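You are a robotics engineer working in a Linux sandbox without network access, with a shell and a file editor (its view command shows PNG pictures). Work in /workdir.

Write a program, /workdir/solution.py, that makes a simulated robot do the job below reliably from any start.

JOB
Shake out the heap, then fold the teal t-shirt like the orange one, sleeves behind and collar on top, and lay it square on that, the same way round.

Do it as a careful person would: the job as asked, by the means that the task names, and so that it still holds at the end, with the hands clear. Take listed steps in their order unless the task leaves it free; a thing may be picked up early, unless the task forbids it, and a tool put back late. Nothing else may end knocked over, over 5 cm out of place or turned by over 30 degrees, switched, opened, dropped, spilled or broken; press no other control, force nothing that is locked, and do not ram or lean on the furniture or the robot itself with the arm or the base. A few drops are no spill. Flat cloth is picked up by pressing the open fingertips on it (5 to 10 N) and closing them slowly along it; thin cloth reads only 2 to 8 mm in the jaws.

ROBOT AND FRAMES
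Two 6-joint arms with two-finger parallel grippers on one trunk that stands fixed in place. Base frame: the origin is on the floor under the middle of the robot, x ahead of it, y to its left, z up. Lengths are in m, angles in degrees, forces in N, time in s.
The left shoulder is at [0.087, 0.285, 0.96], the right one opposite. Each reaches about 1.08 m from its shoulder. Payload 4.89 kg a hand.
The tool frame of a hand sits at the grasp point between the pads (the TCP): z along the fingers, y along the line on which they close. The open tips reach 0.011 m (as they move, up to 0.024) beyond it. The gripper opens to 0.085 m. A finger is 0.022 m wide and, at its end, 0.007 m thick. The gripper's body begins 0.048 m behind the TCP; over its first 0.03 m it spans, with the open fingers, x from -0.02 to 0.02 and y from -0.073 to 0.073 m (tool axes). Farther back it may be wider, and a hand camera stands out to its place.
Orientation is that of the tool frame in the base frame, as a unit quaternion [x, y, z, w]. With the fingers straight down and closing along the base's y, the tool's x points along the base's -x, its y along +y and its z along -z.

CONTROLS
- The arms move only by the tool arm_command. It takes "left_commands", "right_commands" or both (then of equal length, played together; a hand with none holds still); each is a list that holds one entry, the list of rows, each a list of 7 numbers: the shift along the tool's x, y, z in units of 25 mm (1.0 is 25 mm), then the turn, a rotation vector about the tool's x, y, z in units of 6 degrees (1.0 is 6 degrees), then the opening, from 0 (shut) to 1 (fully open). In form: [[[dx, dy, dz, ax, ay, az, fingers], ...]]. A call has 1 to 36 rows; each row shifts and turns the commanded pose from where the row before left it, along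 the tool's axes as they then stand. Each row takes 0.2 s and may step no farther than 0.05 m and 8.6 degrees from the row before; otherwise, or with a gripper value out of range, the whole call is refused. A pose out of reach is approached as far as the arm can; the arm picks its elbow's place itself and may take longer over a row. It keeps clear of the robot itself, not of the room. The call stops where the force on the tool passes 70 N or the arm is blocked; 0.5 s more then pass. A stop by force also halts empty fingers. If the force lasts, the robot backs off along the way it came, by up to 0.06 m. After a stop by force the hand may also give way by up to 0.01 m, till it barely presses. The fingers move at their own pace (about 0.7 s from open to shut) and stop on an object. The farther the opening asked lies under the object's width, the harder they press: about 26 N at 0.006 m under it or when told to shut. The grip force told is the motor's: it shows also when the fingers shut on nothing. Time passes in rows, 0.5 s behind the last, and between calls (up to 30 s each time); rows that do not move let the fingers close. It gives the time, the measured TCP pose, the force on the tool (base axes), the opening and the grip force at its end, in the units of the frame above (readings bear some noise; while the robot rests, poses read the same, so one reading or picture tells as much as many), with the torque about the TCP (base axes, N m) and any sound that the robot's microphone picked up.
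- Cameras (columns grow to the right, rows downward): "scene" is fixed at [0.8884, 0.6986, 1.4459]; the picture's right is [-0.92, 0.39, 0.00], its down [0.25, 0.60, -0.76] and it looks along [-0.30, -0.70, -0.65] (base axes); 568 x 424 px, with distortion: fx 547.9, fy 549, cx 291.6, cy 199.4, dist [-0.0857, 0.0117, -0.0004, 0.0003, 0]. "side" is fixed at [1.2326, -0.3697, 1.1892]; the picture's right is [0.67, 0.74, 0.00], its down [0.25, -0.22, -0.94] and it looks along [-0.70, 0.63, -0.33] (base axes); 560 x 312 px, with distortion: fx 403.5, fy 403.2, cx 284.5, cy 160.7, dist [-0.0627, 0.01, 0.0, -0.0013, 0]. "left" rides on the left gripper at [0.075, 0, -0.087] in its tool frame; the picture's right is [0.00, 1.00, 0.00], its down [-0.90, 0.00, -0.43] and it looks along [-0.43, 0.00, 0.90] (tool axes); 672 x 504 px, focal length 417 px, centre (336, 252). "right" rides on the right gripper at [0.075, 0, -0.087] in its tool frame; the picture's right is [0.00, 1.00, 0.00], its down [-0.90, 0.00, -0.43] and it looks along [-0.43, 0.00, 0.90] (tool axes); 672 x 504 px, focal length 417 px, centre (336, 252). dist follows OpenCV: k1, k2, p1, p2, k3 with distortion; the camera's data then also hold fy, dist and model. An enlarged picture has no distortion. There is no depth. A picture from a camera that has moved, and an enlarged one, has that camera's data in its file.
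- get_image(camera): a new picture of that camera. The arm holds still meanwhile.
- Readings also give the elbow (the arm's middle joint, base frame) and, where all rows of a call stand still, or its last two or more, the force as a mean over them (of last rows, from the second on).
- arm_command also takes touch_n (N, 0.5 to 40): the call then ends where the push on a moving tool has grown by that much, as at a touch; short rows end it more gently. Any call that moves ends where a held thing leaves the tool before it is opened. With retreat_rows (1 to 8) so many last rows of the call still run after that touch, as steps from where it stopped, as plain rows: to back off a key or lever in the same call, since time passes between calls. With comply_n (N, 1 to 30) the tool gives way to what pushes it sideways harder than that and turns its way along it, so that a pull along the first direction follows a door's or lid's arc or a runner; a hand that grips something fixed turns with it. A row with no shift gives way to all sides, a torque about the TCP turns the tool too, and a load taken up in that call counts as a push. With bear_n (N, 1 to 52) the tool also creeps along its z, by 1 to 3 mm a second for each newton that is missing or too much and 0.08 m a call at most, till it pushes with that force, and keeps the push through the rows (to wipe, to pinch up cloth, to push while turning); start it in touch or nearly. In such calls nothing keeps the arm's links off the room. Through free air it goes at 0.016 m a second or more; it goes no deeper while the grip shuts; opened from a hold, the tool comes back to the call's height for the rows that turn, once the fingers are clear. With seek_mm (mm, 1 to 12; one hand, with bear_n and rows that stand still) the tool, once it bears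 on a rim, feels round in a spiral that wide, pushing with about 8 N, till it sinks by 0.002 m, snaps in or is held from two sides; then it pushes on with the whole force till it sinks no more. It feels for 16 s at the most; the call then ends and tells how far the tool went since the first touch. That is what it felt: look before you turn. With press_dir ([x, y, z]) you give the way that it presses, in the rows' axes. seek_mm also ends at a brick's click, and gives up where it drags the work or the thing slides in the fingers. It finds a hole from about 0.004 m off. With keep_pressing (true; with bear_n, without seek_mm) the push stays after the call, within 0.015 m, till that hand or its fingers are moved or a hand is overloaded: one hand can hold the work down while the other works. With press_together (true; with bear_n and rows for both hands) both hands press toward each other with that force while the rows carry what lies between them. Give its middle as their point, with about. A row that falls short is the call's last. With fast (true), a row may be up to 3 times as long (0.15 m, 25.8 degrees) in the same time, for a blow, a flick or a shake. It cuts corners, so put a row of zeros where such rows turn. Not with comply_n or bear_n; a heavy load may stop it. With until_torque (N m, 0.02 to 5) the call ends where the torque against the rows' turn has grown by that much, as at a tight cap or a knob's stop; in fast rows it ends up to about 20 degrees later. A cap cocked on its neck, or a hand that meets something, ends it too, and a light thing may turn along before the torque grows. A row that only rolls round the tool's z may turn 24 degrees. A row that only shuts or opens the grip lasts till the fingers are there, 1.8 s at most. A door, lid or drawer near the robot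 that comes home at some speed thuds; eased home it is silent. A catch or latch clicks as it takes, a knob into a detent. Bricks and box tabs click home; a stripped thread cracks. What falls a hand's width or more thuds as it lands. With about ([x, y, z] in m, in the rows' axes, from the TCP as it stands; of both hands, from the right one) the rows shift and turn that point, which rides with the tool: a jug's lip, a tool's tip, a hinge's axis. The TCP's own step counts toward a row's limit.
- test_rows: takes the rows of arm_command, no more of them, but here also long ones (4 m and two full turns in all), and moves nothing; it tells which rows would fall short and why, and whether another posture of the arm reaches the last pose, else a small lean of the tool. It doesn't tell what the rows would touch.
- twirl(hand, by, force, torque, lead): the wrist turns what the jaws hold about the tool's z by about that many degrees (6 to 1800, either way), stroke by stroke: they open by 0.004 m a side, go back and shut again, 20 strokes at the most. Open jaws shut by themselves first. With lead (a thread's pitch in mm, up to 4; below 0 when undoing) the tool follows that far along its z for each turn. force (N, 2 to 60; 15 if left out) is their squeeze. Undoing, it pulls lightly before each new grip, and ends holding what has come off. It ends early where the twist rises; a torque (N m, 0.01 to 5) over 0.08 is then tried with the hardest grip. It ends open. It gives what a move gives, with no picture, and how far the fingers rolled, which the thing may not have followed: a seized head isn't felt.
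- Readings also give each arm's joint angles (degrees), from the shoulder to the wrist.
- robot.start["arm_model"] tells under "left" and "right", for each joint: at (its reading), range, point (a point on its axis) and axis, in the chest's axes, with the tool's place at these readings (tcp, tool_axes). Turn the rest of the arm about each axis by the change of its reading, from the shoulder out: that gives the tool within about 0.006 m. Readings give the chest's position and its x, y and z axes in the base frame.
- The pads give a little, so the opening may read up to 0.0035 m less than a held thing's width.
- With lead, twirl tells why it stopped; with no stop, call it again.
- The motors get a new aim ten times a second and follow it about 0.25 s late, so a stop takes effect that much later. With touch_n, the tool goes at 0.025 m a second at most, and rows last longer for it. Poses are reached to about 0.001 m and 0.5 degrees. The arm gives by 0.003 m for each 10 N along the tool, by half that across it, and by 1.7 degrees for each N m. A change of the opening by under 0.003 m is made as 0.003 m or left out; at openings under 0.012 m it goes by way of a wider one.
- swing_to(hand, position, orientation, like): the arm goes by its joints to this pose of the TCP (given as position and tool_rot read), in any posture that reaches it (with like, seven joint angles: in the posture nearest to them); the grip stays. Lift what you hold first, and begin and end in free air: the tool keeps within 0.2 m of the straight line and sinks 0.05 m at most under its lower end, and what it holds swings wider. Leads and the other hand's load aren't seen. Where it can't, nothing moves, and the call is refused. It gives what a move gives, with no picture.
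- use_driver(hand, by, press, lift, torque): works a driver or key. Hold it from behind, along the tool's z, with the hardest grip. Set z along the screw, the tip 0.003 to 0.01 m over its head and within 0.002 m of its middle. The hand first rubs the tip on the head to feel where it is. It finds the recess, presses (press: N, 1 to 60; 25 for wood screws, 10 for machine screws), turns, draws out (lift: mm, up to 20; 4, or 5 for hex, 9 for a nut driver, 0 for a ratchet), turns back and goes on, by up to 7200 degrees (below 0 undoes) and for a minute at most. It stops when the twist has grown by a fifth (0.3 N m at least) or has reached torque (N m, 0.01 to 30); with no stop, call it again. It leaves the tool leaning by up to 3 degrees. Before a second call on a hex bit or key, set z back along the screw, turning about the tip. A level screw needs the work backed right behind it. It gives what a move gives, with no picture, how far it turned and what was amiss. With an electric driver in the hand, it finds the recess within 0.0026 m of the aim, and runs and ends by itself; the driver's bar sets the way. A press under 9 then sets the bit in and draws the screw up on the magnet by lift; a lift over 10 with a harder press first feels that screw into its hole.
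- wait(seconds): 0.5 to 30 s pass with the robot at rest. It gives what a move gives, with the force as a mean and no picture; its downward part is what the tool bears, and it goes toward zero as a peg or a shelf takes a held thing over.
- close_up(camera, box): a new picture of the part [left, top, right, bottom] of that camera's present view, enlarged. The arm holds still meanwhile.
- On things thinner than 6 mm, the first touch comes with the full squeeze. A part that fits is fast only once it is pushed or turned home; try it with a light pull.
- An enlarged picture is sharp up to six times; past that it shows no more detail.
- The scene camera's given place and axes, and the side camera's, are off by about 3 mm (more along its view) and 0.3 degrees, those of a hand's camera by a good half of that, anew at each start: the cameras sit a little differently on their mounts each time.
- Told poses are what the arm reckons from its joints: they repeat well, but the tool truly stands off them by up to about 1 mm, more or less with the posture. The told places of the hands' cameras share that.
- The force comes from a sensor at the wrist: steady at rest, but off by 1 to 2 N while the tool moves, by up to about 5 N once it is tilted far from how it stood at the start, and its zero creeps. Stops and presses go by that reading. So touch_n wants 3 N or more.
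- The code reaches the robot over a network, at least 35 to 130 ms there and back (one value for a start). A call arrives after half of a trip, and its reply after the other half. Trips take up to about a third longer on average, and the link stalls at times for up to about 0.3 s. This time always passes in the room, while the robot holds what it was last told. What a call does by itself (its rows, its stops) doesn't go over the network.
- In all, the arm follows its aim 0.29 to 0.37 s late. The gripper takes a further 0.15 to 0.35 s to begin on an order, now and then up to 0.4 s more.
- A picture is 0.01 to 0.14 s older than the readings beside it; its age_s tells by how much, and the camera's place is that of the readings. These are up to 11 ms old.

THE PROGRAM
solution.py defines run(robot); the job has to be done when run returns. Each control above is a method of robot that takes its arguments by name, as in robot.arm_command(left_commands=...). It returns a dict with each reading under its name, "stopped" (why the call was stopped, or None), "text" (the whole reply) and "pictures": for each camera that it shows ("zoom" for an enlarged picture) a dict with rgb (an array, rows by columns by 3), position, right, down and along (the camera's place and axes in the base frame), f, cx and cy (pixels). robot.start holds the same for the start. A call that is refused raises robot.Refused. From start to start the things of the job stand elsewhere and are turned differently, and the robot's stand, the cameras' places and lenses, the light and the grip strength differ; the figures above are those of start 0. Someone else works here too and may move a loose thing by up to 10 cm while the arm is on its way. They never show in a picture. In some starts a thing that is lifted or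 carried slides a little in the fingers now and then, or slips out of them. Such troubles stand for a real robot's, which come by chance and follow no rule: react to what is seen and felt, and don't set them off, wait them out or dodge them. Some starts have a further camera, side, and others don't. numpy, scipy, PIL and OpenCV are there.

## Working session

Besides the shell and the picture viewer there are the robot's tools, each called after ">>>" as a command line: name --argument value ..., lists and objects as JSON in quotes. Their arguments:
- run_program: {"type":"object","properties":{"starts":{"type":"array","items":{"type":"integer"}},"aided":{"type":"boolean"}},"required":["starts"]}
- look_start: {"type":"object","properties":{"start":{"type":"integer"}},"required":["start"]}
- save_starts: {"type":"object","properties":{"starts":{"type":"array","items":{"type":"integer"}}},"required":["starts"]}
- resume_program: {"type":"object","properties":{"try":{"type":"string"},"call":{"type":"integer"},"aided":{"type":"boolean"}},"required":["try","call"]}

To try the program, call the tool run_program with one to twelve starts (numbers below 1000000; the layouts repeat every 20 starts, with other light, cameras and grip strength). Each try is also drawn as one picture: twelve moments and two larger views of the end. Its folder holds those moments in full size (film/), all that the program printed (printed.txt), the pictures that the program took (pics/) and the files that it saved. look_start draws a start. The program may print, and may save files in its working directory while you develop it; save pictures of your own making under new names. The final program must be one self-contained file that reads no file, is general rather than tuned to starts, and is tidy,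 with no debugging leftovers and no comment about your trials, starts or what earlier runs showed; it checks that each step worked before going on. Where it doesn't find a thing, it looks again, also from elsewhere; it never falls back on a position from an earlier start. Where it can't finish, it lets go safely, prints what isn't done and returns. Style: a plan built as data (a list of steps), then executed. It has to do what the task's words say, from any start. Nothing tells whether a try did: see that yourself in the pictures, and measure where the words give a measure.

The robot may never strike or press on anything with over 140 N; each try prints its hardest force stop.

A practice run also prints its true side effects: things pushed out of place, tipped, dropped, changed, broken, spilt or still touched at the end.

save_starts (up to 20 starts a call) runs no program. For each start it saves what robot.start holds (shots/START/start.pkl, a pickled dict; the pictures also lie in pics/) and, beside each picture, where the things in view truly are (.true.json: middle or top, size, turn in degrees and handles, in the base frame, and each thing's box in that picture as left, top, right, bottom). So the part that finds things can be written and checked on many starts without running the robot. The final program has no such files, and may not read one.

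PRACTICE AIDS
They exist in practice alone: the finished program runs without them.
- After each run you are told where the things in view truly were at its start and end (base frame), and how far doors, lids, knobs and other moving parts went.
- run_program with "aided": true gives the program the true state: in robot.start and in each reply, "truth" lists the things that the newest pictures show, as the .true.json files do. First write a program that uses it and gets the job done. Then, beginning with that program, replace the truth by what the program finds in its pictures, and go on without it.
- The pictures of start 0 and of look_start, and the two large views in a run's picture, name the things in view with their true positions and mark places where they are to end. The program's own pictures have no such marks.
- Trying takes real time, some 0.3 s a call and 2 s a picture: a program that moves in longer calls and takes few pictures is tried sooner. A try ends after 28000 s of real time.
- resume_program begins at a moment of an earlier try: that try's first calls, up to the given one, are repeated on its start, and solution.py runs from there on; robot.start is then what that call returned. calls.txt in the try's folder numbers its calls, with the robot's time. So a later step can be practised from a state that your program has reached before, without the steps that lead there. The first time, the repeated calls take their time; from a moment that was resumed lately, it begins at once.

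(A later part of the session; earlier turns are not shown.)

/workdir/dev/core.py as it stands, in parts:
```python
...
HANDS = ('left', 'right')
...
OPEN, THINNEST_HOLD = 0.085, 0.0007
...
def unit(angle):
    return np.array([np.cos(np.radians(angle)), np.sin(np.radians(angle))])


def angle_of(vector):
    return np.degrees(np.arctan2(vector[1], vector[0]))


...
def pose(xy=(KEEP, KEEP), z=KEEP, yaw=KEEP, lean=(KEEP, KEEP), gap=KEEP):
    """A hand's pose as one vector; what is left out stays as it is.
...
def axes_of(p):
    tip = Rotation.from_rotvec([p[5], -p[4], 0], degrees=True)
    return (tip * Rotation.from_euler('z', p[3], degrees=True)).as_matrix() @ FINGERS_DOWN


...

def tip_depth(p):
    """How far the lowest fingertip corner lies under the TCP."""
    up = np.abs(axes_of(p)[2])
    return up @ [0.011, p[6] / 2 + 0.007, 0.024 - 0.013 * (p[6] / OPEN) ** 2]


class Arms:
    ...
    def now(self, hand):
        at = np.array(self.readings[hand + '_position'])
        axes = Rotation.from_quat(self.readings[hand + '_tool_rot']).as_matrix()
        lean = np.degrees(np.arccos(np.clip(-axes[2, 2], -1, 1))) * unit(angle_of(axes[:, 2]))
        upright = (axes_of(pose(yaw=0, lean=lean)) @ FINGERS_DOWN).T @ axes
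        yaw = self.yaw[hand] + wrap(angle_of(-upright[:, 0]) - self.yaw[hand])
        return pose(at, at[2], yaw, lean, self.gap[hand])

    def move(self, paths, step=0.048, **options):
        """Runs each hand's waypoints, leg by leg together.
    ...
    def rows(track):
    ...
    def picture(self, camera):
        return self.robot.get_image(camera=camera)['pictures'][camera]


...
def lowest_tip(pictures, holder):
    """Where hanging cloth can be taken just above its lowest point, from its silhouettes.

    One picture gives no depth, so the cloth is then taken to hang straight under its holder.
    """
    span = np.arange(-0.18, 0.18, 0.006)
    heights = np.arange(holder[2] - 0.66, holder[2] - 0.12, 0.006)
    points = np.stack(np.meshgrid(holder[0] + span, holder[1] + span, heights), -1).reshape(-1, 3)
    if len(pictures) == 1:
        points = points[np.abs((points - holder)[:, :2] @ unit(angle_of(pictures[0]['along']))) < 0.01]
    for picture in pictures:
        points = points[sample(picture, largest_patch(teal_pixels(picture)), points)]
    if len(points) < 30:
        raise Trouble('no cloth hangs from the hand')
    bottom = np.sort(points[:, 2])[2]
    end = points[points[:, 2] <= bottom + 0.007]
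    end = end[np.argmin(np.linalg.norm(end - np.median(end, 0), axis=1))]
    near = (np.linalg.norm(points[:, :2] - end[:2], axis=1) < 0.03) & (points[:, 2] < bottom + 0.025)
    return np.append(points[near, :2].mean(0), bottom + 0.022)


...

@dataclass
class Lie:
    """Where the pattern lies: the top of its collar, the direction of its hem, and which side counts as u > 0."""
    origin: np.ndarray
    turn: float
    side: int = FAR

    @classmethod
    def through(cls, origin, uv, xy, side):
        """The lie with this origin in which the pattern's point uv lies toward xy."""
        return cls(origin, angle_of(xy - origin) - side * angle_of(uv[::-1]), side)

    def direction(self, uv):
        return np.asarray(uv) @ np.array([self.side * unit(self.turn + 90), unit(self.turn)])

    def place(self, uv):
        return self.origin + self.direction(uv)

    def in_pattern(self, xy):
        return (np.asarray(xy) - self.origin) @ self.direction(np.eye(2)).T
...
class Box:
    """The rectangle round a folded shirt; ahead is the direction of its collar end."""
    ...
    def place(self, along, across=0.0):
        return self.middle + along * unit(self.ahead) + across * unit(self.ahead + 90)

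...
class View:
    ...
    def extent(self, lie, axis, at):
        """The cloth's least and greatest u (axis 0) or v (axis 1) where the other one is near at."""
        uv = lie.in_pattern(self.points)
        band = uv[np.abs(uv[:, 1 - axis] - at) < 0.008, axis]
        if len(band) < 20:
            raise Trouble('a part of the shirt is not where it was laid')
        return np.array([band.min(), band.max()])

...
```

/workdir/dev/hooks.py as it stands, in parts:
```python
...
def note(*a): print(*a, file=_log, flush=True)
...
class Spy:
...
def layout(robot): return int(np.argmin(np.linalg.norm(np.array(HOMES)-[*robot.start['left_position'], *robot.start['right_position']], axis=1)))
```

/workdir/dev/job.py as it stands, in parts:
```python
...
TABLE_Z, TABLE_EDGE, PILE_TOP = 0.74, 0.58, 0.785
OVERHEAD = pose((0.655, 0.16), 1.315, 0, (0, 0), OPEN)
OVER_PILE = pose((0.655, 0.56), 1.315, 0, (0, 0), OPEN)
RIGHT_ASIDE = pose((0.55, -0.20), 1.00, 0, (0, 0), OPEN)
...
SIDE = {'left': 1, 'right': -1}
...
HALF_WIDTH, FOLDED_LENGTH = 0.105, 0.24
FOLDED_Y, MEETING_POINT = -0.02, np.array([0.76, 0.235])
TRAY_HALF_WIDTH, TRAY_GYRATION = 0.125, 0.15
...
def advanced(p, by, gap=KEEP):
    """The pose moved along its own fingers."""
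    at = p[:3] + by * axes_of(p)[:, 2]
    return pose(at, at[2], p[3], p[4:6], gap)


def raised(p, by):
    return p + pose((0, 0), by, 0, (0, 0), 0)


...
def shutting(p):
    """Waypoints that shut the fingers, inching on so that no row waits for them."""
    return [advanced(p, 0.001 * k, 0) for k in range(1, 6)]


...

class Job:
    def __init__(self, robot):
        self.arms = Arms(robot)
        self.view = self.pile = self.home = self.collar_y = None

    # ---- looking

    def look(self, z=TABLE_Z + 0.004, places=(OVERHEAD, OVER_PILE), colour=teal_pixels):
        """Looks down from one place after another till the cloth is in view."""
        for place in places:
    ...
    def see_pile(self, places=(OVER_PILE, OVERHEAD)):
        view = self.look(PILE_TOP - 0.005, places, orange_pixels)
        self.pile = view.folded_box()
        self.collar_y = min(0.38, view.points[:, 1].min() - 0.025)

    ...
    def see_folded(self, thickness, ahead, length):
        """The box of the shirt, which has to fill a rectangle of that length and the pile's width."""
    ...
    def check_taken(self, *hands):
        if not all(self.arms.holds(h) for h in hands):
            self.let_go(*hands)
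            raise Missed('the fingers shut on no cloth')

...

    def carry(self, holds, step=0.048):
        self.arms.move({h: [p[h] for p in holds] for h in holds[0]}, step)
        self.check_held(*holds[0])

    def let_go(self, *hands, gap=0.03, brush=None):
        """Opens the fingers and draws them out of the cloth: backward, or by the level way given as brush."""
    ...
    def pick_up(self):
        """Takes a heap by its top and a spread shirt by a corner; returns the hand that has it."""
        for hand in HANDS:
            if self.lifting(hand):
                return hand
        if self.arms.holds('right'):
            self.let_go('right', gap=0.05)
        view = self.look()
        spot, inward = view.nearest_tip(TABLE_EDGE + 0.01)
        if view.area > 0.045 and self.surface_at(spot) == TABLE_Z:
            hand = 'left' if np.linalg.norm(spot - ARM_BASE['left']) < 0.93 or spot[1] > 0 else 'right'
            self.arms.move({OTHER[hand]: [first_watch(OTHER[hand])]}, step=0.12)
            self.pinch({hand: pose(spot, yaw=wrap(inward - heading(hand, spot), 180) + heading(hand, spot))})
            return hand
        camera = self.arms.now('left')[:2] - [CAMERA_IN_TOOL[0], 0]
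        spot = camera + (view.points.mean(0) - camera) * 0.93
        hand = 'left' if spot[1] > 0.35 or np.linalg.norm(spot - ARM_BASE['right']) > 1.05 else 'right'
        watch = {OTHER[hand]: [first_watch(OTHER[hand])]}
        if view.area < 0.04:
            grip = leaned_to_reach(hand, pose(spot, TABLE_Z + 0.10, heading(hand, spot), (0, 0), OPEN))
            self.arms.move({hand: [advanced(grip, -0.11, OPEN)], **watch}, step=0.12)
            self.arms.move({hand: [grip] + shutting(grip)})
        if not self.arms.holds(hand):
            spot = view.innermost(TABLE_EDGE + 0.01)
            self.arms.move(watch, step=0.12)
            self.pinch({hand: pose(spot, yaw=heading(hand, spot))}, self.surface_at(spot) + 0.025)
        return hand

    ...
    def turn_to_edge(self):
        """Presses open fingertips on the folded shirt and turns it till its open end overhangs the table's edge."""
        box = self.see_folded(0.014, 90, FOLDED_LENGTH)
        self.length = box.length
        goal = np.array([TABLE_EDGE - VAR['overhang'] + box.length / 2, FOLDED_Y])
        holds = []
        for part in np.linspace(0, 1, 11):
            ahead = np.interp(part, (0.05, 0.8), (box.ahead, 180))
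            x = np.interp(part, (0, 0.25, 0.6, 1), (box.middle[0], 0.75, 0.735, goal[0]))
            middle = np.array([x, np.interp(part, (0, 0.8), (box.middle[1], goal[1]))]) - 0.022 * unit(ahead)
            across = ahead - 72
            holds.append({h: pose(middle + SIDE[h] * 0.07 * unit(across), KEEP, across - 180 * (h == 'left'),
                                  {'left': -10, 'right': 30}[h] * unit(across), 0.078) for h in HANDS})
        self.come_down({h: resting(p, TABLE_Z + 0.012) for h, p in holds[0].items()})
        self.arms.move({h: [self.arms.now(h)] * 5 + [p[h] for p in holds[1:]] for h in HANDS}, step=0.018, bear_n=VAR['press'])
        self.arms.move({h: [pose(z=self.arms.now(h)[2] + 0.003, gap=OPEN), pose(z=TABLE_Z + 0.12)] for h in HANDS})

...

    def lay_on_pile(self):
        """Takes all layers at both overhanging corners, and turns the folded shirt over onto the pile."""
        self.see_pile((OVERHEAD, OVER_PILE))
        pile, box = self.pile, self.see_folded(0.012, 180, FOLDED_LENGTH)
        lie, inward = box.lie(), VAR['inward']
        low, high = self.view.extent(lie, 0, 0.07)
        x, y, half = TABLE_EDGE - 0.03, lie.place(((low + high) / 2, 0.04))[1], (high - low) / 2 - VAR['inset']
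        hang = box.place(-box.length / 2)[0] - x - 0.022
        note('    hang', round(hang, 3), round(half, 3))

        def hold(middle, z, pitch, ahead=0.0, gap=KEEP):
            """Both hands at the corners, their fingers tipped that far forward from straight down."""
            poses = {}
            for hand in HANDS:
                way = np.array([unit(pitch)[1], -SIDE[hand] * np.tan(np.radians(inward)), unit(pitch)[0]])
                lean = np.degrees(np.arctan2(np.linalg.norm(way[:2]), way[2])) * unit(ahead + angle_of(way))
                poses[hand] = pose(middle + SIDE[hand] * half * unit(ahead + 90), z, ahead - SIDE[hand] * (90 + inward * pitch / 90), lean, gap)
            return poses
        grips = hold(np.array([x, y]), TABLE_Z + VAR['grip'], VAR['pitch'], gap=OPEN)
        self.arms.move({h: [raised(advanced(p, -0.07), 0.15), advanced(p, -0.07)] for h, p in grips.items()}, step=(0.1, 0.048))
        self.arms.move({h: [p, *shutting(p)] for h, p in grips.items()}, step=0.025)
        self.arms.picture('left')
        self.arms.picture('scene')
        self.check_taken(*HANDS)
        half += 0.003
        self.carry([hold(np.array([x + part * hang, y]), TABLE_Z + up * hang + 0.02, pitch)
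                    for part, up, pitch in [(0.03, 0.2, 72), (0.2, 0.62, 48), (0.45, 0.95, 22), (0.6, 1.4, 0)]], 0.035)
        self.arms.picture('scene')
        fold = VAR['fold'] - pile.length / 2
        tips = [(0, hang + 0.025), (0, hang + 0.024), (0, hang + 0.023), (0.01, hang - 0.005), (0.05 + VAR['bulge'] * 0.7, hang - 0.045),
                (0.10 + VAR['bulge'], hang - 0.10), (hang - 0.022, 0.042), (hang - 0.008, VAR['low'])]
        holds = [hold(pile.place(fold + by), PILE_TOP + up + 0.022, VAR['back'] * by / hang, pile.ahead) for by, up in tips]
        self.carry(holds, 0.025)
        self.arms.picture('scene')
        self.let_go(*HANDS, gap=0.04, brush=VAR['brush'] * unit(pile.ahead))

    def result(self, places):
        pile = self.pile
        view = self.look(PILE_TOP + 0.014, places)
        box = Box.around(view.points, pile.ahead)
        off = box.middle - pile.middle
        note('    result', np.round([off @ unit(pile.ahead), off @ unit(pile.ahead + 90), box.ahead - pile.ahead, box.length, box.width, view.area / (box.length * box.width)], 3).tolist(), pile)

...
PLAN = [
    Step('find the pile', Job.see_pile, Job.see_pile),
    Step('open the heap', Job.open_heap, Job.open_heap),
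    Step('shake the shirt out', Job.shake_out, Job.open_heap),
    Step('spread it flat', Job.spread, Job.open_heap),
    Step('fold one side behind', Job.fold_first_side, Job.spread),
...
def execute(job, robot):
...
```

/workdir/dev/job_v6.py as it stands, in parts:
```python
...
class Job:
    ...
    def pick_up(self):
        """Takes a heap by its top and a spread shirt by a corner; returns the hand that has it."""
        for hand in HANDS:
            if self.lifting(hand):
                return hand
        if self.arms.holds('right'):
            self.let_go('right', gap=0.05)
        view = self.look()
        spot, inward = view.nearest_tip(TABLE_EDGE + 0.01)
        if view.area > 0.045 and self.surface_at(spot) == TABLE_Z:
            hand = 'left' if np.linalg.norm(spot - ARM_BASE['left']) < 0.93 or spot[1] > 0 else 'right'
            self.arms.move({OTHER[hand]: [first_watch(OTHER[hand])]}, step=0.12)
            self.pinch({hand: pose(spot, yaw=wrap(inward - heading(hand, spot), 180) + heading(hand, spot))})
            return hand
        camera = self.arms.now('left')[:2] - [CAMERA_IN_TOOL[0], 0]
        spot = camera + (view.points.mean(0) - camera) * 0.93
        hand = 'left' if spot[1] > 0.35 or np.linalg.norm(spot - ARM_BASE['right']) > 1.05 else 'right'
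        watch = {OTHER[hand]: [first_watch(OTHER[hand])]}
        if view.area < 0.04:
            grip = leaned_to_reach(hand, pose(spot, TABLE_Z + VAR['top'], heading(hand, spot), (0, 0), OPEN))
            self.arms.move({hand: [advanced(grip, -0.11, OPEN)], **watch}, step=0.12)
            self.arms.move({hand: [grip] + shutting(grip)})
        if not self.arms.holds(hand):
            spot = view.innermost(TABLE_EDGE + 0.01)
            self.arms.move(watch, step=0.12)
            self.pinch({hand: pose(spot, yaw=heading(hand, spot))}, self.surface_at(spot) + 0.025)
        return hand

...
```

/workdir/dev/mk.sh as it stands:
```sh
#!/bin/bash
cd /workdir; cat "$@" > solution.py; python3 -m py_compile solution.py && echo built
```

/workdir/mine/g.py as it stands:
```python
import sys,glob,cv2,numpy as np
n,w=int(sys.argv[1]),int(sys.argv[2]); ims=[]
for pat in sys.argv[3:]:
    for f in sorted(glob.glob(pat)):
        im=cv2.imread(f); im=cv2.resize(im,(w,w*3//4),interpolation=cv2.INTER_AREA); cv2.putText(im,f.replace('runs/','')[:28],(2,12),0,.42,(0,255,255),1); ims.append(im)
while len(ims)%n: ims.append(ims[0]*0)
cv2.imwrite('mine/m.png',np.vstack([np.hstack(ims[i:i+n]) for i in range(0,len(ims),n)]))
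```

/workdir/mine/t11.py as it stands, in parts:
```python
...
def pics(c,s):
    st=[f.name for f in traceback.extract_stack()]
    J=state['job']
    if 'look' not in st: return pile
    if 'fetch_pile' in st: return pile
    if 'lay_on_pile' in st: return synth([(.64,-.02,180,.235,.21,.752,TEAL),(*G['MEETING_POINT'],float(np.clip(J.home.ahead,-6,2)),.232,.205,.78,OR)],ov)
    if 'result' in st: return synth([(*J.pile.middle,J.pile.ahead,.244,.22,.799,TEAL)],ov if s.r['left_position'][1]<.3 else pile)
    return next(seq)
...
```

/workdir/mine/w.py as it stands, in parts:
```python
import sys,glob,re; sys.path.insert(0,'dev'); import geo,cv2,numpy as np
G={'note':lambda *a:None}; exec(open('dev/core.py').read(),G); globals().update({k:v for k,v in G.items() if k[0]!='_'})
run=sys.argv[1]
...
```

View /workdir/mine/m.png

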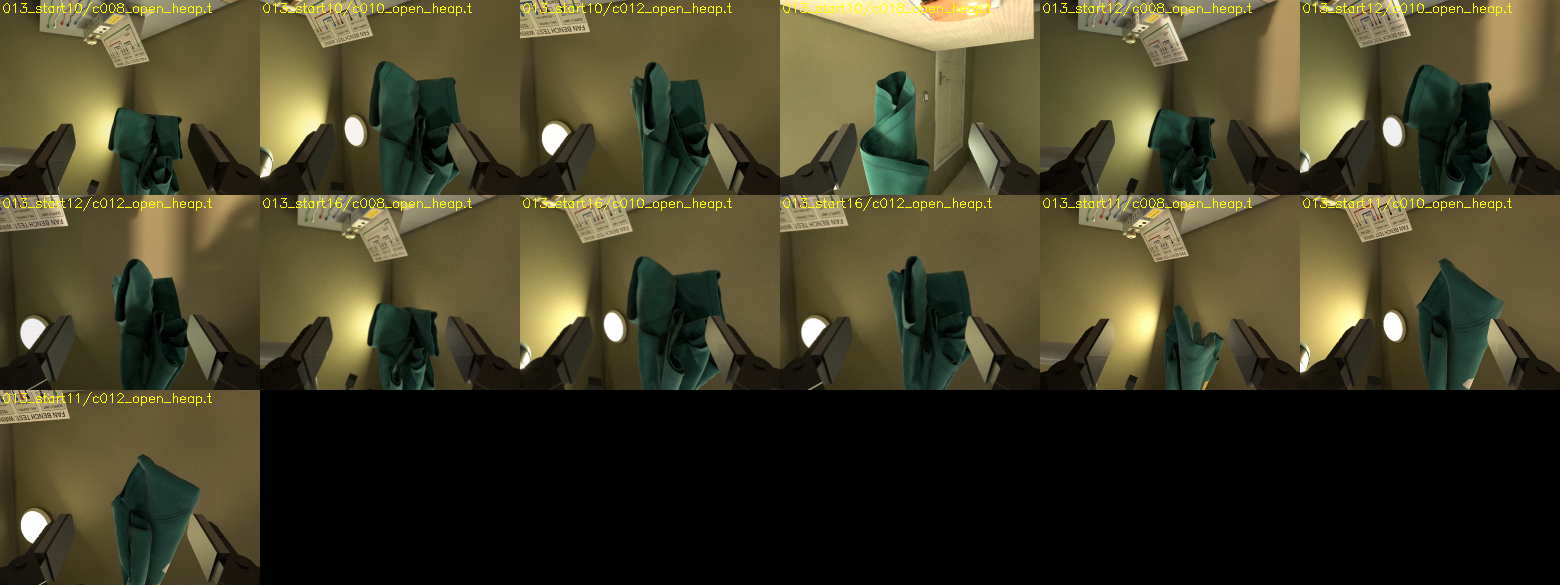

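```bash
cd /workdir && python3 - <<'E'
s=open('dev/core.py').read()
s=s.replace("""    bottom = np.sort(points[:, 2])[2]
    end = points[points[:, 2] <= bottom + 0.007]
""","""    low = points[:, 2] + VAR['tilt'] * points[:, :2] @ unit(angle_of(pictures[-1]['along']))
    end = points[low <= np.sort(low)[2] + 0.007]
    bottom = np.sort(end[:, 2])[2]
""")
s=s.replace('''def tip_depth(p):
    """How far the lowest fingertip corner lies under the TCP."""
    up = np.abs(axes_of(p)[2])
    return up @ [0.011, p[6] / 2 + 0.007, 0.024 - 0.013 * (p[6] / OPEN) ** 2]
''','''def tip_reach(gap):
    return 0.024 - 0.013 * (gap / OPEN) ** 2


def tip_depth(p):
    """How far the lowest fingertip corner lies under the TCP."""
    return np.abs(axes_of(p)[2]) @ [0.011, p[6] / 2 + 0.007, tip_reach(p[6])]
''')
open('dev/core.py','w').write(s)
s=open('dev/job.py').read()
a=s.index("    def lay_on_pile(self):"); b=s.index("    def result(self")
s=s[:a]+'''    def lay_on_pile(self):
        """Slides a finger under each overhanging corner, and turns the folded shirt over onto the pile."""
        self.see_pile((OVERHEAD, OVER_PILE))
        pile, box = self.pile, self.see_folded(0.012, 180, FOLDED_LENGTH)
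        lie = box.lie()
        low, high = self.view.extent(lie, 0, 0.07)
        bar = Bar((high - low) / 2 - VAR['inset'])
        y, x = lie.place(((low + high) / 2, 0.04))[1], TABLE_EDGE + VAR['deep']
        hang = box.place(-box.length / 2)[0] - x
        note('    hang', round(hang, 3), round(bar.half, 3))
        under, pitch = TABLE_Z - VAR['under'], VAR['pitch']
        before = bar.at((TABLE_EDGE - 0.06, y), under, pitch, gap=OPEN)
        self.arms.move({h: [raised(p, 0.16), p] for h, p in before.items()}, step=(0.1, 0.048))
        self.arms.picture('left')
        self.arms.picture('right')
        path = [bar.at((TABLE_EDGE - 0.008, y), under, pitch, gap=OPEN), bar.at((TABLE_EDGE - 0.008, y), TABLE_Z + 0.012, pitch, gap=0.05),
                bar.at((x, y), TABLE_Z + 0.012, pitch, gap=0.05), bar.at((x, y), TABLE_Z + 0.028, pitch)]
        self.arms.move({h: [p[h] for p in path] + shutting(advanced(path[-1][h], -0.004)) for h in HANDS}, step=0.014)
        self.arms.picture('left')
        self.arms.picture('right')
        self.check_taken(*HANDS)
        bar.half += VAR['taut']
        self.carry([bar.at((x + part * hang, y), TABLE_Z + up * hang, tipped)
                    for part, up, tipped in [(0.03, 0.3, 68), (0.2, 0.68, 46), (0.4, 1.0, 22), (0.4, 1.5, 0)]], 0.035)
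        self.arms.picture('scene')
        fold = VAR['fold'] - pile.length / 2
        tips = [(0, hang + 0.035), (0, hang + 0.034), (0, hang + 0.033), (0.01, hang - 0.005), (0.05 + VAR['bulge'] * 0.7, hang - 0.045),
                (0.10 + VAR['bulge'], hang - 0.10), (hang - 0.022, 0.042), (hang - 0.008, VAR['low'])]
        holds = [bar.at(pile.place(fold + by), PILE_TOP + up, VAR['back'] * by / hang, pile.ahead, reaching=VAR['inward'] * by / hang) for by, up in tips]
        self.carry(holds[:3], 0.03)
        self.arms.picture('scene')
        self.carry(holds[3:], 0.022)
        self.arms.picture('scene')
        self.let_go(*HANDS, gap=VAR['gap'], brush=VAR['brush'] * unit(pile.ahead))

'''+s[b:]
s=s.replace('''class Job:
    def __init__''','''@dataclass
class Bar:
    """Both hands side by side with an edge of the folded shirt between their fingers, each half from the middle."""
    half: float

    def at(self, middle, z, pitch, ahead=0.0, gap=0.0, reaching=0.0):
        """The poses that put the lower fingertips there, tipped forward by pitch and the right ones inward by reaching."""
        poses = {}
        for hand, inward in {'left': -3, 'right': 3 + reaching}.items():
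            way = np.array([unit(pitch)[1], np.tan(np.radians(inward)), unit(pitch)[0]])
            lean = np.degrees(np.arctan2(np.linalg.norm(way[:2]), way[2])) * unit(ahead + angle_of(way))
            p = pose(middle + SIDE[hand] * self.half * unit(ahead + 90), z, ahead - SIDE[hand] * 90 + inward * pitch / 90, lean, gap)
            p[:3] += axes_of(p) @ [0, SIDE[hand] * gap / 2, -tip_reach(gap)]
            poses[hand] = p
        return poses


class Job:
    def __init__''')
s=s.replace("np.array([0.76, 0.235])","np.array([0.74, 0.235])").replace("        self.length = box.length\n","")
s=s.replace("pose(spot, TABLE_Z + 0.10, heading","pose(spot, TABLE_Z + VAR['top'], heading")
open('dev/job.py','w').write(s)
E
cat > dev/e11.py <<'E'

NAMES = 'top tilt hem overhang press inset under deep pitch taut fold bulge low back inward gap brush'.split()
VARS = {
 2:  (.10, 0, .040, .045, 5, .025, .040, .015, 76, .003, .005, .030, .022, 0, 12, .04, .05),
 9:  (.10, 0, .040, .035, 5, .025, .035, .022, 76, .003, .005, .040, .022, -10, 20, .04, .05),
 15: (.10, 0, .044, .050, 5, .030, .045, .008, 76, .003, .015, .030, .016, 0, 12, .03, .05),
 11: (.10, 0, .044, .040, 5, .020, .040, .015, 76, .001, -.005, .020, .022, -10, 20, .05, .04),
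 14: (.10, 0, .036, .040, 5, .030, .040, .008, 76, .005, .005, .030, .016, -10, 20, .04, .06),
 7:  (.12, .3, .040, .030, 4, .025, .035, .022, 76, .003, .015, .040, .028, 0, 12, .04, .04),
 19: (.12, .3, .044, .055, 6, .025, .050, .002, 76, .003, -.005, .030, .022, 0, 12, .03, .05),
 4:  (.12, .3, .040, .045, 5, .020, .040, .015, 76, .003, .005, .020, .016, 0, 12, .05, .05),
 8:  (.12, .3, .036, .045, 5, .030, .045, .008, 76, .001, .005, .030, .028, -10, 20, .04, .06),
 10: (.12, .3, .044, .040, 5, .025, .040, .022, 76, .003, .005, .030, .022, 0, 12, .04, .05),
 17: (.12, .3, .040, .040, 5, .025, .040, .015, 76, .003, .005, .030, .022, -10, 20, .04, .05),
 18: (.12, .3, .040, .040, 5, .025, .040, .015, 76, .003, .005, .030, .022, 0, 12, .04, .05)}
VAR = {}
def run(robot):
    k = layout(robot)
    VAR.update(zip(NAMES, VARS[k]))
    note(k, VAR)
    robot = Spy(robot); robot.limit = 330
    for s in PLAN[-5:]: s.back_to = None
    try: execute(Job(robot), robot)
    except TimeUp as e: note('TROUBLE', repr(e))
    except Exception: note(traceback.format_exc())
E
sed -i "s/(.64,-.02,180/(.657,-.02,180/" mine/t11.py
dev/mk.sh dev/core.py dev/job.py dev/hooks.py dev/e11.py; python3 mine/t11.py 9 -q | sed -n '/turn_to_edge/,$p' | cut -c1-170
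```

```text
built
64 126.0/6 turn_to_edge.come_down | L 774,247,767 o78.0 F0,0,0 | R 642,199,769 o78.0 F0,0,0 
     q [ 18.  43.  93. 141.  82. -53.] [   7.   47.   85.  125.   61. -103.]
65 133.2/6 execute.turn_to_edge | L 661,47,767 o78.0 F0,0,0 | R 704,-87,769 o78.0 F0,0,0 
     q [ 18.  34.  90. 131.  82. -53.] [   7.   40.   82.  116.   61. -103.]
66 134.4/6 execute.turn_to_edge | L 661,47,860 o85.0 F0,0,0 | R 704,-87,860 o85.0 F0,0,0 
     q [-26.  22.  36.  59.  90. -26.] [ 10.   7. 104. 111.  90.  10.]
67 136.4/6 see_pile.look | L 655,560,1315 o85.0 F0,0,0 | R 550,-200,1000 o85.0 F0,0,0 
68 see_pile.look PIC left 
     q [ -38.   55.   42.   97.   90. -138.] [ 10.   7. 104. 111.  90.  10.]
69 138.0/6 fetch_pile.push_tray | L 806,825,914 o85.0 F0,0,0 | R 550,-200,1000 o85.0 F0,0,0 
     q [ -38.   63.   50.  114.   90. -138.] [ 10.   7. 104. 111.  90.  10.]
70 139.8/6 push_tray.come_down | L 806,825,754 o85.0 F0,0,0 | R 550,-200,1000 o85.0 F0,0,0 
     q [ -10.   33.   85.  118.   90. -106.] [ 10.   7. 104. 111.  90.  10.]
71 146.2/7 fetch_pile.push_tray | L 748,401,894 o85.0 F0,0,0 | R 550,-200,1000 o85.0 F0,0,0 
     q [12. 31. 22. 53. 90. 12.] [ 10.   7. 104. 111.  90.  10.]
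72 147.8/7 see_pile.look | L 655,160,1315 o85.0 F0,0,0 | R 550,-200,1000 o85.0 F0,0,0 
73 see_pile.look PIC left 
     q [12. 31. 22. 53. 90. 12.] [ 10.   7. 104. 111.  90.  10.]
74 148.6/7 see_folded.look | L 655,160,1315 o85.0 F0,0,0 | R 550,-200,1000 o85.0 F0,0,0 
75 see_folded.look PIC left 
    box [0.658, -0.019, 180.0, 0.238, 0.212, 0.998]
    hang 0.175 0.08
     q [ 38.  71. 115. 259. 124. -80.] [ 33.  71. 119. 265. 119. -81.]
76 151.6/7 execute.lay_on_pile | L 520,61,749 o85.0 F0,0,0 | R 520,-99,749 o85.0 F0,0,0 
77 execute.lay_on_pile PIC left 
78 execute.lay_on_pile PIC right 
     q [ 33.  67. 112. 253. 119. -82.] [ 28.  67. 116. 258. 115. -83.]
79 155.4/7 execute.lay_on_pile | L 580,62,774 o3.0 F0,0,0 | R 580,-100,774 o3.0 F0,0,0 
80 execute.lay_on_pile PIC left 
81 execute.lay_on_pile PIC right 
     q [ 18.  28.  72. 101.  87. -72.] [ 15.  26.  75. 102.  87. -75.]
82 158.0/7 lay_on_pile.carry | L 672,65,1026 o3.0 F0,0,0 | R 672,-103,1026 o3.0 F0,0,0 
83 execute.lay_on_pile PIC scene 
     q [  -6.   13.   94.  106.   87. -102.] [ 36.  44.  47.  93.  88. -48.]
84 161.0/7 lay_on_pile.carry | L 638,331,1017 o3.0 F0,0,0 | R 621,163,1017 o3.0 F0,0,0 
85 execute.lay_on_pile PIC scene 
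     q [ -3.  49.  63. 103.  88. -98.] [ 23.  68.  33. 104.  66. -58.]
86 164.4/8 lay_on_pile.carry | L 808,314,831 o3.0 F0,0,0 | R 790,138,829 o3.0 F0,0,0 
87 execute.lay_on_pile PIC scene 
     q [ -2.  55.  44.  90.  88. -98.] [ 21.  72.  20. 100.  65. -59.]
88 166.4/8 lay_on_pile.let_go | L 858,308,881 o40.0 F0,0,0 | R 839,133,879 o40.0 F0,0,0 
     q [12. 31. 22. 53. 90. 12.] [ 10.   7. 104. 111.  90.  10.]
89 168.0/8 result.look | L 655,160,1315 o85.0 F0,0,0 | R 550,-200,1000 o85.0 F0,0,0 
90 result.look PIC left 
    result [0.001, 0.001, 0.0, 0.246, 0.224, 0.991] Box(middle=array([0.74110466, 0.23574992]), ahead=np.float64(-5.85840699935366), length=np.float64(0.2350356489195553)
     q [ 17.  39.  70. 110.  90. 102.] [ 10.   7. 104. 111.  90.  10.]
91 169.4/8 return_pile.push_tray | L 725,71,914 o85.0 F0,0,0 | R 550,-200,1000 o85.0 F0,0,0 
     q [ 17.  50.  77. 127.  90. 102.] [ 10.   7. 104. 111.  90.  10.]
92 171.2/8 push_tray.come_down | L 725,71,754 o85.0 F0,0,0 | R 550,-200,1000 o85.0 F0,0,0 
     q [-18.  34.  83. 117.  90.  62.] [ 10.   7. 104. 111.  90.  10.]
93 177.6/8 return_pile.push_tray | L 756,503,894 o85.0 F0,0,0 | R 550,-200,1000 o85.0 F0,0,0 
     q [-26.  22.  36.  59.  90. -26.] [ 10.   7. 104. 111.  90.  10.]
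94 179.0/8 result.look | L 655,560,1315 o85.0 F0,0,0 | R 550,-200,1000 o85.0 F0,0,0 
95 result.look PIC left 
    result [0.0, 0.001, 0.0, 0.247, 0.223, 0.99] Box(middle=array([0.78495841, 0.65996787]), ahead=np.float64(-10.481827315087525), length=np.float64(0.22909673444526701)
     q [-49.  11. 127. 163.  64. -43.] [ 10.   7. 104. 111.  90.  10.]
96 180.6/8 return_pile.side_view | L 585,660,930 o85.0 F0,0,0 | R 550,-200,1000 o85.0 F0,0,0 
97 return_pile.side_view PIC left 
```

```bash
cd /workdir && python3 - <<'E'
s=open('dev/job.py').read()
a=s.index("        path = [bar.at((TABLE_EDGE - 0.008"); b=s.index("        self.arms.picture('left')\n        self.arms.picture('right')\n        self.check_taken")
s=s[:a]+'''        edge = (TABLE_EDGE - 0.008, y)
        self.both([bar.at(edge, under, pitch, gap=OPEN), bar.at(edge, TABLE_Z + 0.012, pitch, gap=0.05)], 0.016)
        shut = bar.at((x, y), TABLE_Z + 0.034, pitch)
        self.arms.move({h: [p, *shutting(advanced(shut[h], -0.004))] for h, p in bar.at((x, y), TABLE_Z + 0.012, pitch, gap=0.05).items()}, 0.012)
'''+s[b:]
s=s.replace('''    def carry(self, holds, step=0.048):
        self.arms.move({h: [p[h] for p in holds] for h in holds[0]}, step)
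''','''    def both(self, holds, step=0.048, **options):
        self.arms.move({h: [p[h] for p in holds] for h in holds[0]}, step, **options)

    def carry(self, holds, step=0.048):
        self.both(holds, step)
''')
open('dev/job.py','w').write(s)
E
cat dev/e11.py | sed '/^def run/,$d' > dev/e11p.py; cat >> dev/e11p.py <<'E'
def run(robot):
    VAR.update(zip(NAMES, VARS[9]))
    robot = Spy(robot); job = Job(robot)
    job.check_taken = job.check_held = lambda *h: None
    class V:
        def extent(s, *a): return np.array([-.1, .1])
    job.view = V(); job.see_pile = lambda *a: None
    job.pile = Box(MEETING_POINT, 2, .232, .205)
    global TABLE_Z, PILE_TOP
    try:
        job.arms.move({'left': [OVERHEAD], 'right': [RIGHT_ASIDE]}, step=0.13)
        job.see_folded = lambda *a: Box(np.array([.657, -.02]), 180, .235, .2)
        PILE_TOP += 0.06
        job.lay_on_pile()
        job.see_folded = lambda *a: Box(np.array([.71, .24]), 91, .235, .2)
        TABLE_Z += 0.13
        mv = job.arms.move
        job.arms.move = lambda p, step=0.048, **o: mv(p, max(np.max(step), 0.04))
        job.turn_to_edge()
    except Exception: note(traceback.format_exc())
E
dev/mk.sh dev/core.py dev/job.py dev/hooks.py dev/e11p.py; python3 mine/t11.py 9 | cut -c1-170
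```

```text
built
1 1.4/0 run | L 655,160,1315 o85.0 F0,0,0 | R 550,-200,1000 o85.0 F0,0,0 
    hang 0.172 0.075
2 4.4/0 run.lay_on_pile | L 520,55,749 o85.0 F0,0,0 | R 520,-95,749 o85.0 F0,0,0 
3 run.lay_on_pile PIC left 
4 run.lay_on_pile PIC right 
5 6.4/0 lay_on_pile.both | L 559,56,781 o50.0 F0,0,0 | R 559,-96,781 o50.0 F0,0,0 
6 8.8/0 run.lay_on_pile | L 580,56,780 o3.0 F0,0,0 | R 580,-96,780 o3.0 F0,0,0 
7 run.lay_on_pile PIC left 
8 run.lay_on_pile PIC right 
9 11.4/1 carry.both | L 671,59,1023 o3.0 F0,0,0 | R 671,-99,1023 o3.0 F0,0,0 
10 run.lay_on_pile PIC scene 
11 14.2/1 carry.both | L 626,310,1074 o3.0 F0,0,0 | R 632,152,1074 o3.0 F0,0,0 
12 run.lay_on_pile PIC scene 
13 17.6/1 carry.both | L 795,316,891 o3.0 F0,0,0 | R 800,150,889 o3.0 F0,0,0 
14 run.lay_on_pile PIC scene 
15 19.6/1 lay_on_pile.let_go | L 845,318,941 o40.0 F0,0,0 | R 850,152,939 o40.0 F0,0,0 
16 21.8/1 come_down.<lambda> | L 777,241,897 o78.0 F0,0,0 | R 644,195,899 o78.0 F0,0,0 
17 28.4/1 turn_to_edge.<lambda> | L 663,47,897 o78.0 F0,0,0 | R 706,-87,899 o78.0 F0,0,0 
18 29.6/1 turn_to_edge.<lambda> | L 663,47,990 o85.0 F0,0,0 | R 706,-87,990 o85.0 F0,0,0 
```

>>> run_program --starts '[9]' --aided true

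```text
start 9: the program ran to its end; ended at 6 s after 2 calls; force stops 0; side effects: none; picture: runs/015_start9/film.png
truly, at the start (base frame, m): teal t-shirt middle [0.799, 0.24, 0.775], its own corners (two of the hem, then the upper outer ends) [[0.718, 0.245, 0.742], [0.794, 0.263, 0.741], [0.816, 0.142, 0.741], [0.738, 0.313, 0.744]], the middle of its top edge [0.89, 0.187, 0.741], 17% lying open; green lead plug middle [0.633, -0.169, 0.746], turned -1.0 degrees; white lead plug middle [0.669, -0.219, 0.746], turned -1.0 degrees; folded orange t-shirt middle [0.79, 0.661, 0.775], turned -99.0 degrees; red lead plug middle [0.705, -0.239, 0.746], turned -1.0 degrees; folded grey t-shirt middle [0.794, 0.664, 0.754], turned -101.0 degrees; laundry tray middle [0.795, 0.661, 0.746], turned -100.0 degrees; blue lead plug middle [0.777, -0.269, 0.746], turned -1.0 degrees; black lead plug middle [0.741, -0.329, 0.746], turned -1.0 degrees
truly, at the end (base frame, m): teal t-shirt middle [0.799, 0.24, 0.775], its own corners (two of the hem, then the upper outer ends) [[0.718, 0.245, 0.742], [0.794, 0.263, 0.741], [0.816, 0.142, 0.741], [0.738, 0.313, 0.744]], the middle of its top edge [0.89, 0.187, 0.741], 17% lying open; green lead plug middle [0.633, -0.169, 0.746], turned -1.0 degrees; white lead plug middle [0.669, -0.219, 0.746], turned -1.0 degrees; red lead plug middle [0.705, -0.239, 0.746], turned -1.0 degrees; blue lead plug middle [0.777, -0.269, 0.746], turned -1.0 degrees; black lead plug middle [0.741, -0.329, 0.746], turned -1.0 degrees
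```

```bash
cd /workdir; cut -c1-260 runs/015_start9/log.txt; python3 mine/g.py 4 390 'runs/015_start9/c0*.png'
```

```text
1 2.7/3 _run_code.run | L 655,160,1316 o85.3 F0,1,0 | R 550,-200,1000 o85.3 F0,0,0 
    hang 0.172 0.075
2 5.9/7 run.lay_on_pile | L 520,56,808 o85.3 F0,-3,-1 | R 519,-95,797 o85.3 F1,-2,1 
    short 0.059 1: the arm would meet the other arm; short by 0.007 m and 0.0 degrees) / left joints allow a turn about the tool's z of: [90.0, -250.0] / right joints allow a turn about the tool's z of: [250.0, -90.0] / chest position: [-0.0001, 0.0, 0.9601] /
Traceback (most recent call last):
  File "solution.py", line 1041, in run
    job.lay_on_pile()
    ~~~~~~~~~~~~~~~^^
  File "solution.py", line 891, in lay_on_pile
    self.arms.move({h: [raised(p, 0.16), p] for h, p in before.items()}, step=(0.1, 0.048))
    ~~~~~~~~~~~~~~^^^^^^^^^^^^^^^^^^^^^^^^^^^^^^^^^^^^^^^^^^^^^^^^^^^^^^^^^^^^^^^^^^^^^^^^^
  File "solution.py", line 151, in move
    raise Trouble(self.readings['stopped'] or 'a hand did not get where it was sent')
<run_path>.Trouble: a hand did not get where it was sent
Traceback (most recent call last):
  File "/workdir/mine/g.py", line 7, in <module>
    cv2.imwrite('mine/m.png',np.vstack([np.hstack(ims[i:i+n]) for i in range(0,len(ims),n)]))
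                             ~~~~~~~~~^^^^^^^^^^^^^^^^^^^^^^^^^^^^^^^^^^^^^^^^^^^^^^^^^^^^^^
ValueError: need at least one array to concatenate
```

View /workdir/mine/m.png

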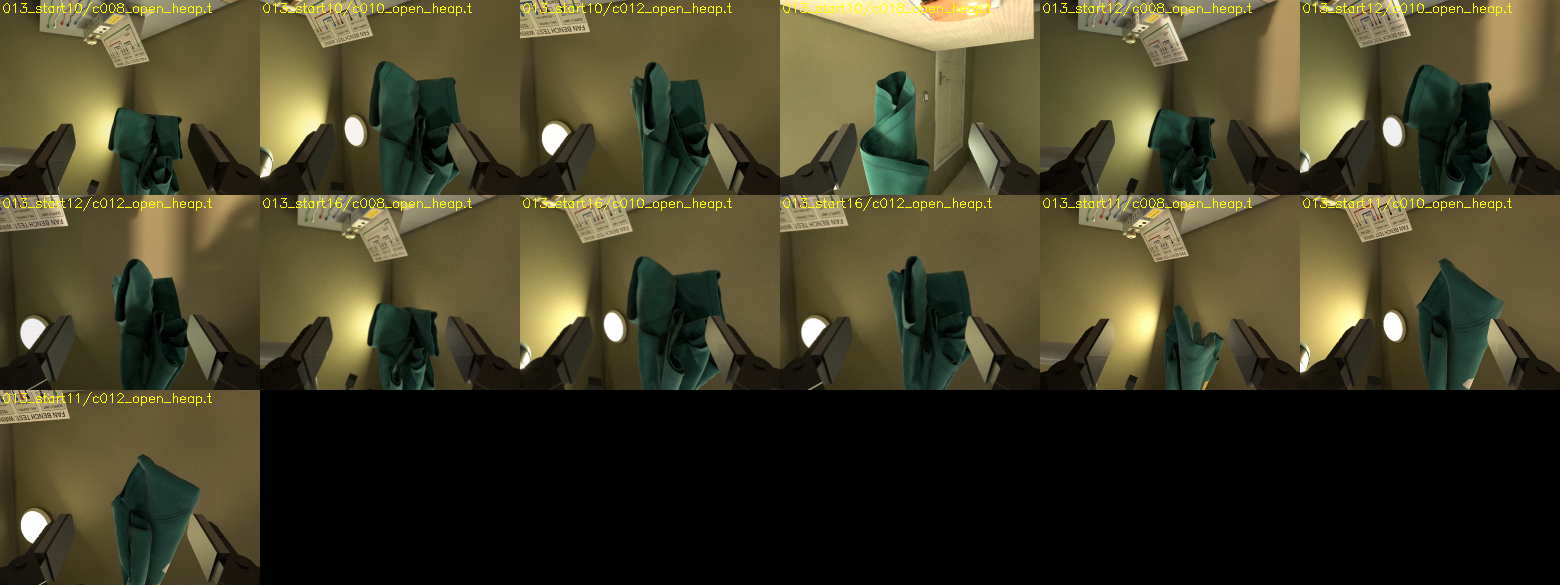

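```bash
cd /workdir && sed -i "s/for hand, inward in {'left': -3, 'right': 3 + reaching}.items()/for hand, inward in {'left': -VAR['il'], 'right': VAR['ir'] + reaching}.items()/" dev/job.py && cat > dev/p.py <<'E'
VAR={'il':10,'ir':10}
def run(robot):
    robot = Spy(robot); job = Job(robot); arms=job.arms
    arms.move({'left': [OVERHEAD], 'right': [RIGHT_ASIDE]}, step=0.13)
    job.both([Bar(0.10).at((0.52,-0.02),0.88,60,gap=OPEN)],0.1)
    for half in (0.07,0.08):
      for il,ir in ((6,6),(9,9),(12,12),(15,15),(12,3),(18,3),(20,8),(20,20)):
        VAR.update(il=il,ir=ir)
        for pitch in (64,70,76,82):
            b=Bar(half); W=[b.at((0.52,-.02),.86,pitch,gap=OPEN),b.at((0.52,-.02),.70,pitch,gap=OPEN),b.at((0.572,-.02),.70,pitch,gap=OPEN),b.at((0.6,-.02),.76,pitch)]
            T={}
            for h in HANDS:
                t=[arms.now(h)]
                for w,n in zip(W,(4,5,2,2)): t+=list(np.linspace(t[-1],w[h],n+1)[1:])
                T[h]=t
            o = robot._r.test_rows(**{h + '_commands': [arms.rows(T[h])] for h in HANDS})
            note(half,il,ir,pitch, ' '.join(l for l in o['text'].split('\n') if not l.startswith(('clock', 'left_', 'right_', 'chest')))[:230])
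E
dev/mk.sh dev/core.py dev/job.py dev/hooks.py dev/p.py
```

```text
built
```

>>> run_program --starts '[9]' --aided true

```text
start 9: the program ran to its end; ended at 10 s after 66 calls; force stops 0; side effects: none; picture: runs/016_start9/film.png
truly, at the start (base frame, m): teal t-shirt middle [0.799, 0.24, 0.775], its own corners (two of the hem, then the upper outer ends) [[0.718, 0.245, 0.742], [0.794, 0.263, 0.741], [0.816, 0.142, 0.741], [0.738, 0.313, 0.744]], the middle of its top edge [0.89, 0.187, 0.741], 17% lying open; green lead plug middle [0.633, -0.169, 0.746], turned -1.0 degrees; white lead plug middle [0.669, -0.219, 0.746], turned -1.0 degrees; folded orange t-shirt middle [0.79, 0.661, 0.775], turned -99.0 degrees; red lead plug middle [0.705, -0.239, 0.746], turned -1.0 degrees; folded grey t-shirt middle [0.794, 0.664, 0.754], turned -101.0 degrees; laundry tray middle [0.795, 0.661, 0.746], turned -100.0 degrees; blue lead plug middle [0.777, -0.269, 0.746], turned -1.0 degrees; black lead plug middle [0.741, -0.329, 0.746], turned -1.0 degrees
truly, at the end (base frame, m): teal t-shirt middle [0.799, 0.24, 0.775], its own corners (two of the hem, then the upper outer ends) [[0.718, 0.245, 0.742], [0.794, 0.263, 0.741], [0.816, 0.142, 0.741], [0.738, 0.313, 0.744]], the middle of its top edge [0.89, 0.187, 0.741], 17% lying open; green lead plug middle [0.633, -0.169, 0.746], turned -1.0 degrees; white lead plug middle [0.669, -0.219, 0.746], turned -1.0 degrees; red lead plug middle [0.705, -0.239, 0.746], turned -1.0 degrees; blue lead plug middle [0.777, -0.269, 0.746], turned -1.0 degrees; black lead plug middle [0.741, -0.329, 0.746], turned -1.0 degrees
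```

```bash
cd /workdir; cut -c1-170 runs/016_start9/log.txt
```

```text
1 2.7/3 _run_code.run | L 655,160,1316 o85.3 F0,1,0 | R 550,-200,1000 o85.3 F0,0,0 
2 6.0/6 run.both | L 532,82,922 o85.3 F0,-3,-2 | R 531,-122,922 o85.3 F0,-2,1 
0.07 6 6 64 every row is in reach
0.07 6 6 70 every row is in reach
0.07 6 6 76 left hand would fall short: row 8 (row 8: the arm would meet the other arm; short by 0.012 m and 0.0 degrees; another posture of the arm reaches the last pose
0.07 6 6 82 left hand would fall short: row 7, 8 (row 7: the arm would meet the other arm; short by 0.025 m and 0.0 degrees; another posture of the arm reaches the last p
0.07 9 9 64 every row is in reach
0.07 9 9 70 every row is in reach
0.07 9 9 76 left hand would fall short: row 9 (row 9: the arm would meet the other arm; short by 0.028 m and 0.0 degrees; another posture of the arm reaches the last pose
0.07 9 9 82 left hand would fall short: row 8 (row 8: the arm would meet the other arm; short by 0.023 m and 0.0 degrees; another posture of the arm reaches the last pose
0.07 12 12 64 every row is in reach
0.07 12 12 70 every row is in reach
0.07 12 12 76 every row is in reach
0.07 12 12 82 left hand would fall short: row 9 (row 9: the arm would meet the other arm; short by 0.025 m and 0.0 degrees; another posture of the arm reaches the last po
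0.07 15 15 64 every row is in reach
0.07 15 15 70 every row is in reach
0.07 15 15 76 every row is in reach
0.07 15 15 82 right hand would fall short: row 7, 8, 9 (row 7: joint 4 at its end (1 is at the shoulder); short by 0.012 m and 1.0 degrees; another posture of the arm rea
0.07 12 3 64 every row is in reach
0.07 12 3 70 left hand would fall short: row 9 (row 9: the arm would meet the other arm; short by 0.009 m and 0.0 degrees; another posture of the arm reaches the last pos
0.07 12 3 76 left hand would fall short: row 8, 9 (row 8: the arm would meet the other arm; short by 0.02 m and 0.0 degrees; another posture of the arm reaches the last p
0.07 12 3 82 left hand would fall short: row 7 (row 7: the arm would meet the other arm; short by 0.012 m and 0.0 degrees; another posture of the arm reaches the last pos
0.07 18 3 64 every row is in reach
0.07 18 3 70 every row is in reach
0.07 18 3 76 every row is in reach
0.07 18 3 82 left hand would fall short: row 9 (row 9: joint 4 at its end (1 is at the shoulder); short by 0.022 m and 0.0 degrees; another posture of the arm reaches the
0.07 20 8 64 every row is in reach
0.07 20 8 70 every row is in reach
0.07 20 8 76 every row is in reach
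0.07 20 8 82 left hand would fall short: row 9 (row 9: joint 4 at its end (1 is at the shoulder); short by 0.033 m and 1.0 degrees; another posture of the arm reaches the
0.07 20 20 64 every row is in reach
0.07 20 20 70 every row is in reach
0.07 20 20 76 right hand would fall short: row 9 (row 9: joint 4 at its end (1 is at the shoulder); short by 0.011 m and 0.0 degrees; another posture of the arm reaches t
0.07 20 20 82 left hand would fall short: row 9 (row 9: joint 4 at its end (1 is at the shoulder); short by 0.033 m and 1.0 degrees; another posture of the arm reaches th
0.08 6 6 64 every row is in reach
0.08 6 6 70 every row is in reach
0.08 6 6 76 left hand would fall short: row 9 (row 9: the arm would meet the other arm; short by 0.023 m and 0.0 degrees; another posture of the arm reaches the last pose
0.08 6 6 82 right hand would fall short: row 9 (row 9: joint 4 at its end (1 is at the shoulder); short by 0.011 m and 0.0 degrees; another posture of the arm reaches the
0.08 9 9 64 every row is in reach
0.08 9 9 70 every row is in reach
0.08 9 9 76 every row is in reach
0.08 9 9 82 left hand would fall short: row 8, 9 (row 8: the arm would meet the other arm; short by 0.015 m and 0.0 degrees; another posture of the arm reaches the last p
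0.08 12 12 64 every row is in reach
0.08 12 12 70 every row is in reach
0.08 12 12 76 every row is in reach
0.08 12 12 82 right hand would fall short: row 7, 8, 9 (row 7: joint 4 at its end (1 is at the shoulder); short by 0.011 m and 0.0 degrees; another posture of the arm rea
0.08 15 15 64 every row is in reach
0.08 15 15 70 every row is in reach
0.08 15 15 76 every row is in reach
0.08 15 15 82 left hand would fall short: row 9 (row 9: joint 4 at its end (1 is at the shoulder); short by 0.011 m and 0.0 degrees; another posture of the arm reaches th
0.08 12 3 64 every row is in reach
0.08 12 3 70 every row is in reach
0.08 12 3 76 left hand would fall short: row 9 (row 9: the arm would meet the other arm; short by 0.023 m and 0.0 degrees; another posture of the arm reaches the last pos
0.08 12 3 82 left hand would fall short: row 7, 8 (row 7: the arm would meet the other arm; short by 0.007 m and 0.0 degrees; another posture of the arm reaches the last 
0.08 18 3 64 every row is in reach
0.08 18 3 70 every row is in reach
0.08 18 3 76 every row is in reach
0.08 18 3 82 left hand would fall short: row 8, 9 (row 8: joint 4 at its end (1 is at the shoulder); short by 0.011 m and 0.0 degrees; another posture of the arm reaches 
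0.08 20 8 64 every row is in reach
0.08 20 8 70 every row is in reach
0.08 20 8 76 every row is in reach
0.08 20 8 82 left hand would fall short: row 8, 9 (row 8: joint 4 at its end (1 is at the shoulder); short by 0.03 m and 0.0 degrees; another posture of the arm reaches t
0.08 20 20 64 every row is in reach
0.08 20 20 70 every row is in reach
0.08 20 20 76 right hand would fall short: row 9 (row 9: joint 4 at its end (1 is at the shoulder); short by 0.033 m and 0.0 degrees; another posture of the arm reaches t
0.08 20 20 82 left hand would fall short: row 8, 9 (row 8: joint 4 at its end (1 is at the shoulder); short by 0.03 m and 0.0 degrees; another posture of the arm reaches 
```

```bash
cd /workdir && sed -i "s/{'left': -VAR\['il'\], 'right': VAR\['ir'\] + reaching}/{'left': -12, 'right': 12 + reaching}/; s/(0.03, 0.3, 68), (0.2, 0.68, 46)/(0.03, 0.3, 64), (0.2, 0.68, 44)/" dev/job.py && sed -i 's/, 76, /, 72, /; s/, 0, 12, /, 0, 3, /; s/, -10, 20, /, -10, 11, /' dev/e11.py dev/e11p.py && dev/mk.sh dev/core.py dev/job.py dev/hooks.py dev/e11p.py
```

```text
built
```

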